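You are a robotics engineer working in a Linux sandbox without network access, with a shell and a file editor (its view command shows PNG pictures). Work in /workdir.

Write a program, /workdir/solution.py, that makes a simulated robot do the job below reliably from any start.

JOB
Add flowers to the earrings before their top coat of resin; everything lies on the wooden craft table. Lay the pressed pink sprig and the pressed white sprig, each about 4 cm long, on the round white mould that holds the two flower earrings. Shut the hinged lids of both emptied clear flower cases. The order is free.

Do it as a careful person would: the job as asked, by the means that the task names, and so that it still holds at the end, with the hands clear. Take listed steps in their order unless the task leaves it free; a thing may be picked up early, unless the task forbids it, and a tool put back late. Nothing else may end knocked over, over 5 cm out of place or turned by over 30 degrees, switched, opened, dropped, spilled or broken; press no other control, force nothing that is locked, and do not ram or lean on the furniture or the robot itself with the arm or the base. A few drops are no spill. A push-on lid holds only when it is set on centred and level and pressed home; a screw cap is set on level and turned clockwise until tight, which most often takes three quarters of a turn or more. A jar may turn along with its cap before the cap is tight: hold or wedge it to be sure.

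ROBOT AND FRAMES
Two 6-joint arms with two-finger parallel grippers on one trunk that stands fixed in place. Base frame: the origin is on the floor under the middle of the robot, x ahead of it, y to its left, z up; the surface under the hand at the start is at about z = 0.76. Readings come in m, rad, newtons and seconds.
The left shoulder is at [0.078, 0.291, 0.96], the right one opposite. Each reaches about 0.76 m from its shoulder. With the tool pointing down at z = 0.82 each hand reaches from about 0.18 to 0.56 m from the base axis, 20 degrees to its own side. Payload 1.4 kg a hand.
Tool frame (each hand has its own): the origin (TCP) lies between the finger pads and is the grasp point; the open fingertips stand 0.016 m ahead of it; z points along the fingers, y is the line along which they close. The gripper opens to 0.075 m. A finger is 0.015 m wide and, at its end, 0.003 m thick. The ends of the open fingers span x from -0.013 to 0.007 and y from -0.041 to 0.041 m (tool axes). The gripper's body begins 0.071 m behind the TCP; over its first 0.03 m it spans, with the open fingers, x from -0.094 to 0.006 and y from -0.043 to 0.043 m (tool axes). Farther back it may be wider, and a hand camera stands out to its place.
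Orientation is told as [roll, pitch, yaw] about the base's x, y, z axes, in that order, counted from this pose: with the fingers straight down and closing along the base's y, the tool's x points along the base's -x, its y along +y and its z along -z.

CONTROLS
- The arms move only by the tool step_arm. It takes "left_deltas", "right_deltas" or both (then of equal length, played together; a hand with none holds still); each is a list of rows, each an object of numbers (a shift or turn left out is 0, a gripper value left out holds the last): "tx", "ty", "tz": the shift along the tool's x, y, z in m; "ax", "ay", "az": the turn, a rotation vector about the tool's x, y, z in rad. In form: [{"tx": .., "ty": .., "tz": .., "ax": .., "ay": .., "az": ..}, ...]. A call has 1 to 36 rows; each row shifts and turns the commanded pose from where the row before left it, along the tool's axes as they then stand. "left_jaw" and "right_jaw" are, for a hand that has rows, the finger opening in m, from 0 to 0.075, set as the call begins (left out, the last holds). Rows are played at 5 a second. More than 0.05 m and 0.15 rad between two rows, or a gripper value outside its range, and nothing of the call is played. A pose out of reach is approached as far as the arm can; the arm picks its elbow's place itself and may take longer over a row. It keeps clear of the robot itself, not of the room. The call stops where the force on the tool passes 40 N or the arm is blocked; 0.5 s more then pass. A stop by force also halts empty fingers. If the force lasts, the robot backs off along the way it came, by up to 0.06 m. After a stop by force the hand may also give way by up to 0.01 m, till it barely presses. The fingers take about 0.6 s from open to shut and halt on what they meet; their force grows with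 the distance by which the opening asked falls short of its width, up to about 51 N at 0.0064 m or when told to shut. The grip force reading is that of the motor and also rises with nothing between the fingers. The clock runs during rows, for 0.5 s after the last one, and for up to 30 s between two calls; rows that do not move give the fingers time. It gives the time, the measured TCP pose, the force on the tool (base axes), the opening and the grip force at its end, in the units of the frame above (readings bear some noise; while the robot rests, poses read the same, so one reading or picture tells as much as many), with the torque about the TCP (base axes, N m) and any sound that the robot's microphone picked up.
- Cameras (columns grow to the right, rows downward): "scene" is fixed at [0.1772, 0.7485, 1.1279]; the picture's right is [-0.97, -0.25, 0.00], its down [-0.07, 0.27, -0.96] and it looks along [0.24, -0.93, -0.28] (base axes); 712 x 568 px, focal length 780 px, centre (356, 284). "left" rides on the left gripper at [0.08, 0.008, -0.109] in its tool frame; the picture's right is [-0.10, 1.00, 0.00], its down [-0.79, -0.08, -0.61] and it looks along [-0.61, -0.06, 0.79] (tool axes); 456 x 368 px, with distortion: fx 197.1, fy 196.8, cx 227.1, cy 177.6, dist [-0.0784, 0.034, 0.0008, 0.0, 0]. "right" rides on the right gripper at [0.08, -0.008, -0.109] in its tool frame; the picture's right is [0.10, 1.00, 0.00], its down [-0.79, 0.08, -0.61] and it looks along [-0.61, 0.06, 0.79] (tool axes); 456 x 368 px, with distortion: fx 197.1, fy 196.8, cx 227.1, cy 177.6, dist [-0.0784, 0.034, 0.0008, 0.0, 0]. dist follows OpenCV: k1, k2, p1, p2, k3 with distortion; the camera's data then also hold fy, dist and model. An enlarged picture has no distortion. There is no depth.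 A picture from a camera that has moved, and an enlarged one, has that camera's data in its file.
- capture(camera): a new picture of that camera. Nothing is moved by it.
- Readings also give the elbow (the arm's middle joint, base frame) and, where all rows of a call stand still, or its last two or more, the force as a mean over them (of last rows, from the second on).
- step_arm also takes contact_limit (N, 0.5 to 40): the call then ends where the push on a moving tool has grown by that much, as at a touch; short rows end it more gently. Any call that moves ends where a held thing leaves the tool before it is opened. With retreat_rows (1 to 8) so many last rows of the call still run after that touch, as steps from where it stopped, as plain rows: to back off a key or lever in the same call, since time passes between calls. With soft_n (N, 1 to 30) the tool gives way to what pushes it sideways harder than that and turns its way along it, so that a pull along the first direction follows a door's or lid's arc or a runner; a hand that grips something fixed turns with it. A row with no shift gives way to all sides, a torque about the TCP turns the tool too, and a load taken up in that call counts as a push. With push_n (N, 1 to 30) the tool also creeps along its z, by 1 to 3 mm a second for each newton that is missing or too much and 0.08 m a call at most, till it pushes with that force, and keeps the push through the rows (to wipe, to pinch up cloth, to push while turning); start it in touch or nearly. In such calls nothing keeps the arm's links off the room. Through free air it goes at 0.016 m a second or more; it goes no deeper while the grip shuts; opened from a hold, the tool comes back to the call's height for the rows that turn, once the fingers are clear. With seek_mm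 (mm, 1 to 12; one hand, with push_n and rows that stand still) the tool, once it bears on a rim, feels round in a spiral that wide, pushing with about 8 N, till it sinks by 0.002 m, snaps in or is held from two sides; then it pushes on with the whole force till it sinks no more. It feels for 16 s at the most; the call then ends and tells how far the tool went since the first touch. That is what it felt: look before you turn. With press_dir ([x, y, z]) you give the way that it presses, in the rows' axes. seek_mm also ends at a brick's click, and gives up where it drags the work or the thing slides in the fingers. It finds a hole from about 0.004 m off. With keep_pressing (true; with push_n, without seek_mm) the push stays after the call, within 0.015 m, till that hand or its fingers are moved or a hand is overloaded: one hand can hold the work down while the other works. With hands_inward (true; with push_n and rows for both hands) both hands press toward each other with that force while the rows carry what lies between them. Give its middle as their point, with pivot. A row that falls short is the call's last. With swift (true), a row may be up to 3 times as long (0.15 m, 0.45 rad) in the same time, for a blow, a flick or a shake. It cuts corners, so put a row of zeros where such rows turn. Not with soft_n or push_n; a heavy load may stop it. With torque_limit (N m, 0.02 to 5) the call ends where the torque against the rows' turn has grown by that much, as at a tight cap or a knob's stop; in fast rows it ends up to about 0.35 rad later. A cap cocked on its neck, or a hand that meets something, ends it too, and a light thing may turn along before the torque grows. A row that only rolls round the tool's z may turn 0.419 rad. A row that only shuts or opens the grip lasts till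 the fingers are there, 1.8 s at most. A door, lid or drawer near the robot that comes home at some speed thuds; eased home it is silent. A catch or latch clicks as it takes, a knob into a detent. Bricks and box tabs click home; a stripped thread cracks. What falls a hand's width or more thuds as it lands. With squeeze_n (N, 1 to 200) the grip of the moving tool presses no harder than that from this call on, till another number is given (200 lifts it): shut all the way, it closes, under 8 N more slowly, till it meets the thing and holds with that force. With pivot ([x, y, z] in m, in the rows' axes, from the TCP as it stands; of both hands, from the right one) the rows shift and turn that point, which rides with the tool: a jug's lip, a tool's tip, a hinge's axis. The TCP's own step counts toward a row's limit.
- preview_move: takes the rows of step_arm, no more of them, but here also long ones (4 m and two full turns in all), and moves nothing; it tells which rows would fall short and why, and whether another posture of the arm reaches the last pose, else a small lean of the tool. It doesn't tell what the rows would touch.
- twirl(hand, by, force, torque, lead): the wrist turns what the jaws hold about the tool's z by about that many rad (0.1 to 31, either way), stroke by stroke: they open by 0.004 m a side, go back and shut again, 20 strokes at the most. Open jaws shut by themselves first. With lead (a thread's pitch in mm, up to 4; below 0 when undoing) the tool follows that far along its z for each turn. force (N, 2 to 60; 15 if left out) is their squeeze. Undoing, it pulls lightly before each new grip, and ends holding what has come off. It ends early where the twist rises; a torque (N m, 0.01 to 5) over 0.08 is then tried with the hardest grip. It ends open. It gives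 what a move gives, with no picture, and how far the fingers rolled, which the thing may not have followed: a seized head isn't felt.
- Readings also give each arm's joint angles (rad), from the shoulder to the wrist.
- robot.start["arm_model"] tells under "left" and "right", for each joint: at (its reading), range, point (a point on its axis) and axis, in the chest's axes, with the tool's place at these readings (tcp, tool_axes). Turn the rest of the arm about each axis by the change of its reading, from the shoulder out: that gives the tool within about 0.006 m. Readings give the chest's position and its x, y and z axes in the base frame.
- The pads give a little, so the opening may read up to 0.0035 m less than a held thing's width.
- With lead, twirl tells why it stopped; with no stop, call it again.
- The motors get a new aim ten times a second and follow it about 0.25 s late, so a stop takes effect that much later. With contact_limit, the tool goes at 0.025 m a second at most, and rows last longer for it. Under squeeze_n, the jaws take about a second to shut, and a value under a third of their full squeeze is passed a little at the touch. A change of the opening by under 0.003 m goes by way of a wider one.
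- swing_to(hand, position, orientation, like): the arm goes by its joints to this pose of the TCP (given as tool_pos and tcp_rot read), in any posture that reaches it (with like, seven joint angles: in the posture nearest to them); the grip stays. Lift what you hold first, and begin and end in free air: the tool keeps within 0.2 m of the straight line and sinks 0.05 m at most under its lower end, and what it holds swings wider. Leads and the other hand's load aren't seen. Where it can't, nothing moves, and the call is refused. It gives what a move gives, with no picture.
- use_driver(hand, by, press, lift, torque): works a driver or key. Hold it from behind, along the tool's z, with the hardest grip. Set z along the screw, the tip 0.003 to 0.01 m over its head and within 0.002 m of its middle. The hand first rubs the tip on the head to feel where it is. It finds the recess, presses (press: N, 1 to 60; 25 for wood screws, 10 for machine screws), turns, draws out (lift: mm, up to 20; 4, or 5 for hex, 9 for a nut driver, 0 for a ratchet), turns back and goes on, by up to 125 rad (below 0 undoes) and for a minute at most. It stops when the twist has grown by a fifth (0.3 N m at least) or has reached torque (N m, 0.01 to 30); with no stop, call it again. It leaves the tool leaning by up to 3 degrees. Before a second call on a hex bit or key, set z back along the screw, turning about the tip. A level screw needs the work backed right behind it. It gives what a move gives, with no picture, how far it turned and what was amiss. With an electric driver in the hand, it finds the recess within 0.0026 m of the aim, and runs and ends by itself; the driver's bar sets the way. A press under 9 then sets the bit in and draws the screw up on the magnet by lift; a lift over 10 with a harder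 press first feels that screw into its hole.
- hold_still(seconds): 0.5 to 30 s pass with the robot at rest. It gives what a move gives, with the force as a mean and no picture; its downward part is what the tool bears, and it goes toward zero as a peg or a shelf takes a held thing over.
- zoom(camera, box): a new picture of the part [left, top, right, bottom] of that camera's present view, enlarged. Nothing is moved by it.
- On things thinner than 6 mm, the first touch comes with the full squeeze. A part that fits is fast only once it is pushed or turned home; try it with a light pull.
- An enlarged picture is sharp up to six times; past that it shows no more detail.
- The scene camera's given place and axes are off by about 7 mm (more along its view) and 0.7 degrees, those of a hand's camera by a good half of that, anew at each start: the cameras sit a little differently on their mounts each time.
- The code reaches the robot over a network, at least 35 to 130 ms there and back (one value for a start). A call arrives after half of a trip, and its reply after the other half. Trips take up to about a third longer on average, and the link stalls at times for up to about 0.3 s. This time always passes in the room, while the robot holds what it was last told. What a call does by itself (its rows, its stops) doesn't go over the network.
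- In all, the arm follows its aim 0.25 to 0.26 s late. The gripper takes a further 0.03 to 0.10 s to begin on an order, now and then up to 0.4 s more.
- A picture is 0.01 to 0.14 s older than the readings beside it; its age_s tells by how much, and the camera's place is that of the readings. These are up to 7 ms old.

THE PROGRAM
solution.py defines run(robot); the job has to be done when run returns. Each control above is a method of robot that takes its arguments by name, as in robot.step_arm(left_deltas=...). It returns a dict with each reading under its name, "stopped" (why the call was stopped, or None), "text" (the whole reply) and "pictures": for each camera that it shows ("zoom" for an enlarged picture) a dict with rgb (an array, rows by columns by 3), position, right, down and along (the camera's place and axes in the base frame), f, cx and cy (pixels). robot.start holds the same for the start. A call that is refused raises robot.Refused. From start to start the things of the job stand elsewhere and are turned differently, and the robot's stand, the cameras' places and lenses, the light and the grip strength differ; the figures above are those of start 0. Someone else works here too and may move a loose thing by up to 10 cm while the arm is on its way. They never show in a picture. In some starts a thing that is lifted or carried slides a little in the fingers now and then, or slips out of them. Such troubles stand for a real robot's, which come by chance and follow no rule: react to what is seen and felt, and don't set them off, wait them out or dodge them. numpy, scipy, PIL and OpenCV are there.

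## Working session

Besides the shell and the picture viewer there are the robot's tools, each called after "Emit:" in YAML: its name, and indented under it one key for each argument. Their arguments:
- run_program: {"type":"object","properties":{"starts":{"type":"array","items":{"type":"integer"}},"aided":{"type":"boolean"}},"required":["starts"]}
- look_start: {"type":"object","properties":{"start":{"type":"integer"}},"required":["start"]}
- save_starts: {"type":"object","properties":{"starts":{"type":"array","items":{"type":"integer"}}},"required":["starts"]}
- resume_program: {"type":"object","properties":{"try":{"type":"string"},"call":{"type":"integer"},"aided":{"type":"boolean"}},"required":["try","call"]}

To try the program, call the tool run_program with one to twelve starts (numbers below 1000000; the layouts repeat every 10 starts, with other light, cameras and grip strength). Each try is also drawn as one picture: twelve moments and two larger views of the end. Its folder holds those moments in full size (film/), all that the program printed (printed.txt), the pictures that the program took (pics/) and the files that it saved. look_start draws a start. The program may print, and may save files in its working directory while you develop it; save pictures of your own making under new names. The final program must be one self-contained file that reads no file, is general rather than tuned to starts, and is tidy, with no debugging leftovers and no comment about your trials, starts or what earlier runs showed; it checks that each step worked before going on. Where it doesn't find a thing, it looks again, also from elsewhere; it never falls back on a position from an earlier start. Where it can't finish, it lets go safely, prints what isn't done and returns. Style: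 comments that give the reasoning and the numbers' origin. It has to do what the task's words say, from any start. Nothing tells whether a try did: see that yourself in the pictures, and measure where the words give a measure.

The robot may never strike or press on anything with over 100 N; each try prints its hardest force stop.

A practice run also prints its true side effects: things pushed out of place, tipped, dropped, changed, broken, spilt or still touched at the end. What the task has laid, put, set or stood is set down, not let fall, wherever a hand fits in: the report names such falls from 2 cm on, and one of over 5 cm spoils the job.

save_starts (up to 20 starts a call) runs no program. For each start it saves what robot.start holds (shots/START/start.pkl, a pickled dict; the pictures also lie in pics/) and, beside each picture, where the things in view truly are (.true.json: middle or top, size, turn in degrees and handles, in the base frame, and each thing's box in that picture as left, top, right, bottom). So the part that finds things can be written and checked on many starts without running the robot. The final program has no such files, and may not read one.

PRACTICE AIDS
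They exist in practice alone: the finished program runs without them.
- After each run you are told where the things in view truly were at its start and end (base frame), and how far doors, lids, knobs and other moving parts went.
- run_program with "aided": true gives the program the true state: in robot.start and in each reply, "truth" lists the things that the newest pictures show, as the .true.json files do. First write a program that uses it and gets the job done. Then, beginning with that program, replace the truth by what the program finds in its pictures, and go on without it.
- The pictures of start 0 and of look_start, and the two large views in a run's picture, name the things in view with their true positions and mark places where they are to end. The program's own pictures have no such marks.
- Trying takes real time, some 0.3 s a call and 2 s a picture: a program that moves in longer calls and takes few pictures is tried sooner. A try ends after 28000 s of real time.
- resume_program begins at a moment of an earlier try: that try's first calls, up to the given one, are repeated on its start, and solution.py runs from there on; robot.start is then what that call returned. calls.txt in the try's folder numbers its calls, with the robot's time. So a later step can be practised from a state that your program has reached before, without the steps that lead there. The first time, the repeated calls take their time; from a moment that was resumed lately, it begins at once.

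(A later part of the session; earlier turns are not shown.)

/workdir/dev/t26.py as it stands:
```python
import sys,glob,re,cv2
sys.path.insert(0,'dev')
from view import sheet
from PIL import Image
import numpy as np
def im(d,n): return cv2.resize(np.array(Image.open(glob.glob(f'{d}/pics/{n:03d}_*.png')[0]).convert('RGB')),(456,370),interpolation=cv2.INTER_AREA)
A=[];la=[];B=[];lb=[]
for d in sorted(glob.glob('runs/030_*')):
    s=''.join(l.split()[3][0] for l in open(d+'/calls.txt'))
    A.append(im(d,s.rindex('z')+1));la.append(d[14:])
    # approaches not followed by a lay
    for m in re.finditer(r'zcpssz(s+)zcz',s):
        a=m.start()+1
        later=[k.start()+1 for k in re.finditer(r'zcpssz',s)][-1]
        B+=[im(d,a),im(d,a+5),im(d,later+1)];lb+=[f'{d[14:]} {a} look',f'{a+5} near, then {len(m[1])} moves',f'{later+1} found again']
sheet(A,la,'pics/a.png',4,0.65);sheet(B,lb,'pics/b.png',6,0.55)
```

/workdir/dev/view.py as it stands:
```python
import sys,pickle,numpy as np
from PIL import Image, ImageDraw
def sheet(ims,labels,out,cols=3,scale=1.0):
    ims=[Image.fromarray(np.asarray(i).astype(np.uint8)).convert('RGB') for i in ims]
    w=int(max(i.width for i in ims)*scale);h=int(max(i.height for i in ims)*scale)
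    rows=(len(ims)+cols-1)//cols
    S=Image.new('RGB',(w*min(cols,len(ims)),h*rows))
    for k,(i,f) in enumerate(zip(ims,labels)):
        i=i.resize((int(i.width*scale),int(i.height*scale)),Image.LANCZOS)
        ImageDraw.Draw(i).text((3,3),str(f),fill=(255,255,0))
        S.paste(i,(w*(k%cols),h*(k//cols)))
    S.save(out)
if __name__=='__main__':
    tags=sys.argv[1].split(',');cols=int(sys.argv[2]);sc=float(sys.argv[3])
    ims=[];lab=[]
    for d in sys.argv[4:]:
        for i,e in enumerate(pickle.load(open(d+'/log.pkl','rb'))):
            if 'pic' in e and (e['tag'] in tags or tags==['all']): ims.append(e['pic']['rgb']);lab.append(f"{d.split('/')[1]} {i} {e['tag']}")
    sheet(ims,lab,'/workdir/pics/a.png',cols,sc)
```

View /workdir/pics/a.png

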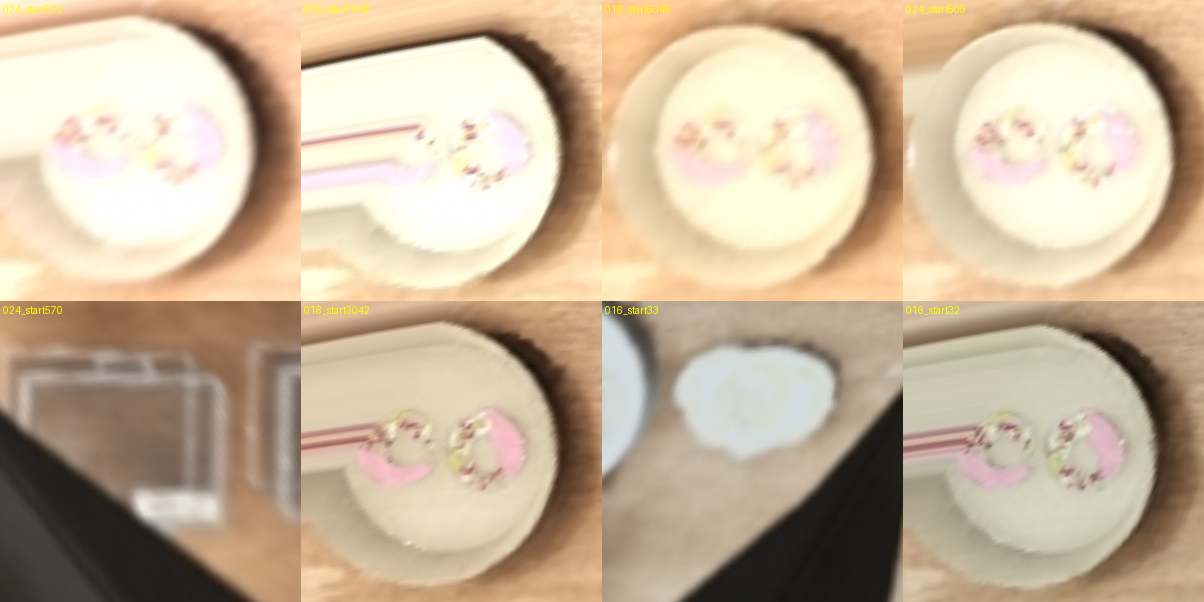

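View /workdir/pics/b.png

```text
The path /workdir/pics/b.png does not exist. Please provide a valid path.
```

```bash
cd /workdir; for d in runs/030_start110500 runs/030_start345671; do ls $d/pics | grep png | cut -c1-5 | tr '\n' ' '; echo; done
```

```text
000_l 000_r 000_s 003_l 004_z 007_l 008_z 010_l 011_z 014_l 016_l 018_l 021_z 022_l 024_z 025_l 027_z 030_z 040_z 042_z 045_z 054_z 059_r 060_z 062_r 063_z 066_r 067_z 069_r 072_r 074_r 077_z 078_r 079_z 081_z 082_r 087_z 102_z 113_z 114_r 115_z 117_z 118_r 123_z 138_z 148_z 149_r 150_z 
000_l 000_r 000_s 003_l 004_z 007_l 008_z 010_l 011_z 014_l 016_l 018_l 021_z 022_l 024_z 025_l 027_z 030_z 040_z 042_z 045_z 055_z 060_r 061_z 063_r 064_z 067_r 068_z 070_r 073_r 075_r 078_z 079_r 080_z 082_z 083_r 109_z 110_r 111_z 113_z 114_r 118_z 133_z 134_r 135_z 137_z 138_r 142_z 156_z 167_z 168_r 169_z 171_z 172_r 174_z 175_r 179_z 194_z 204_z 205_r 206_z 
```

```bash
cd /workdir; python3 - <<'E'
s=open('dev/t26.py').read()
s=s.replace("glob.glob(f'{d}/pics/{n:03d}_*.png')[0]","sorted(glob.glob(f'{d}/pics/*.png'))[2+sum(c in 'zc' for c in s[:n])]")
open('dev/t26.py','w').write(s)
E
python3 dev/t26.py && echo ok
```

```text
ok
```

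View /workdir/pics/a.png

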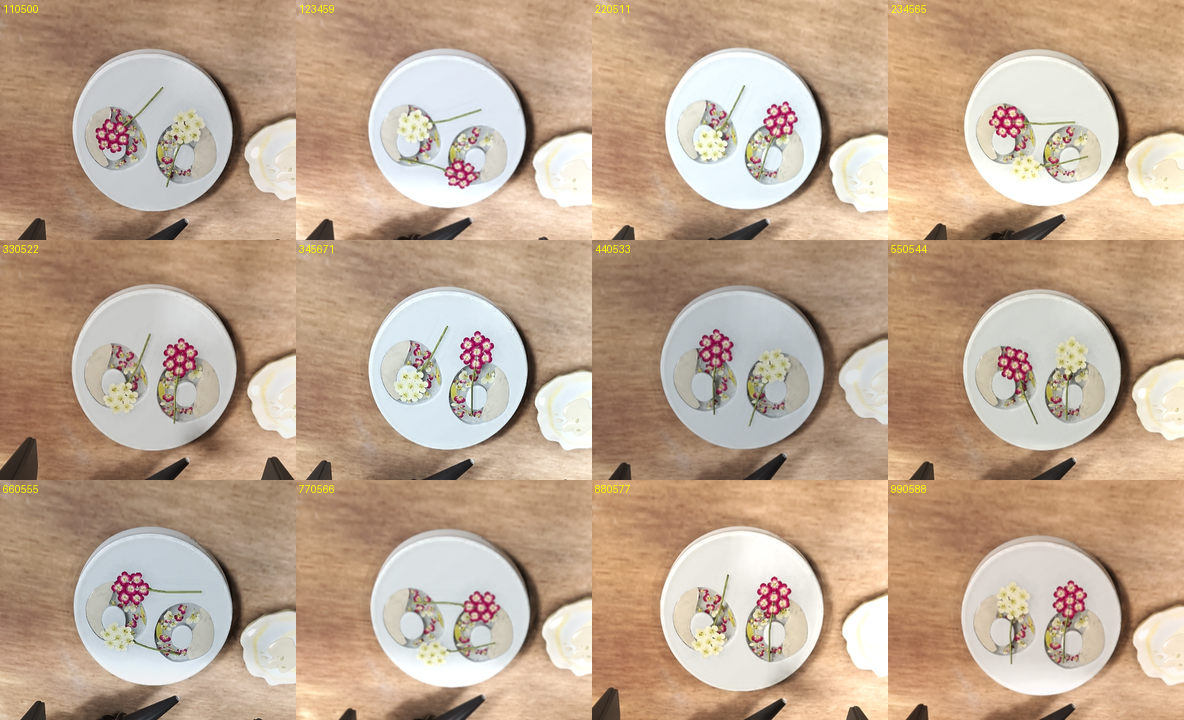

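View /workdir/pics/b.png

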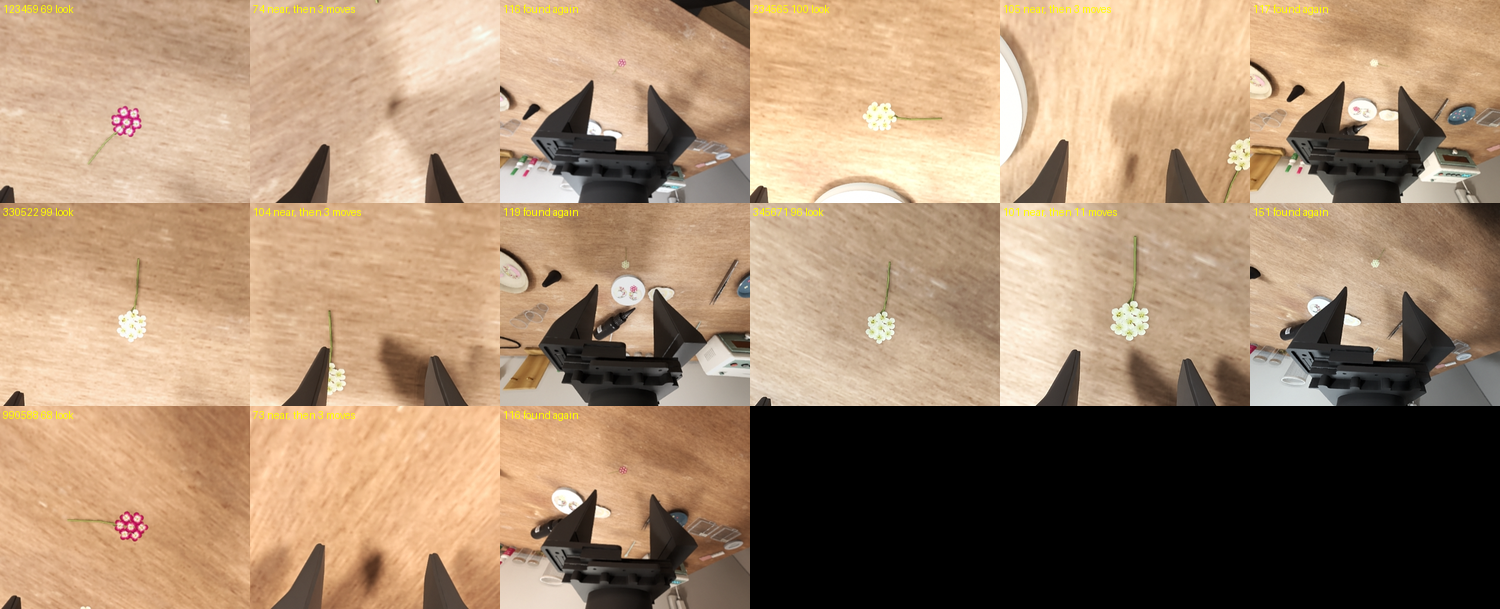

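```bash
cd /workdir && md5sum solution.py final_v30.py && python3 -c "import ast;ast.parse(open('solution.py').read());print('parses')" && wc -l solution.py && grep -nE "open\(|pickle|np\.load|imread|imwrite|truth" solution.py || echo "no file access or truth use"
```

```text
5549b896994f657e8ea2114608cd6f43  solution.py
5549b896994f657e8ea2114608cd6f43  final_v30.py
parses
1396 solution.py
no file access or truth use
```

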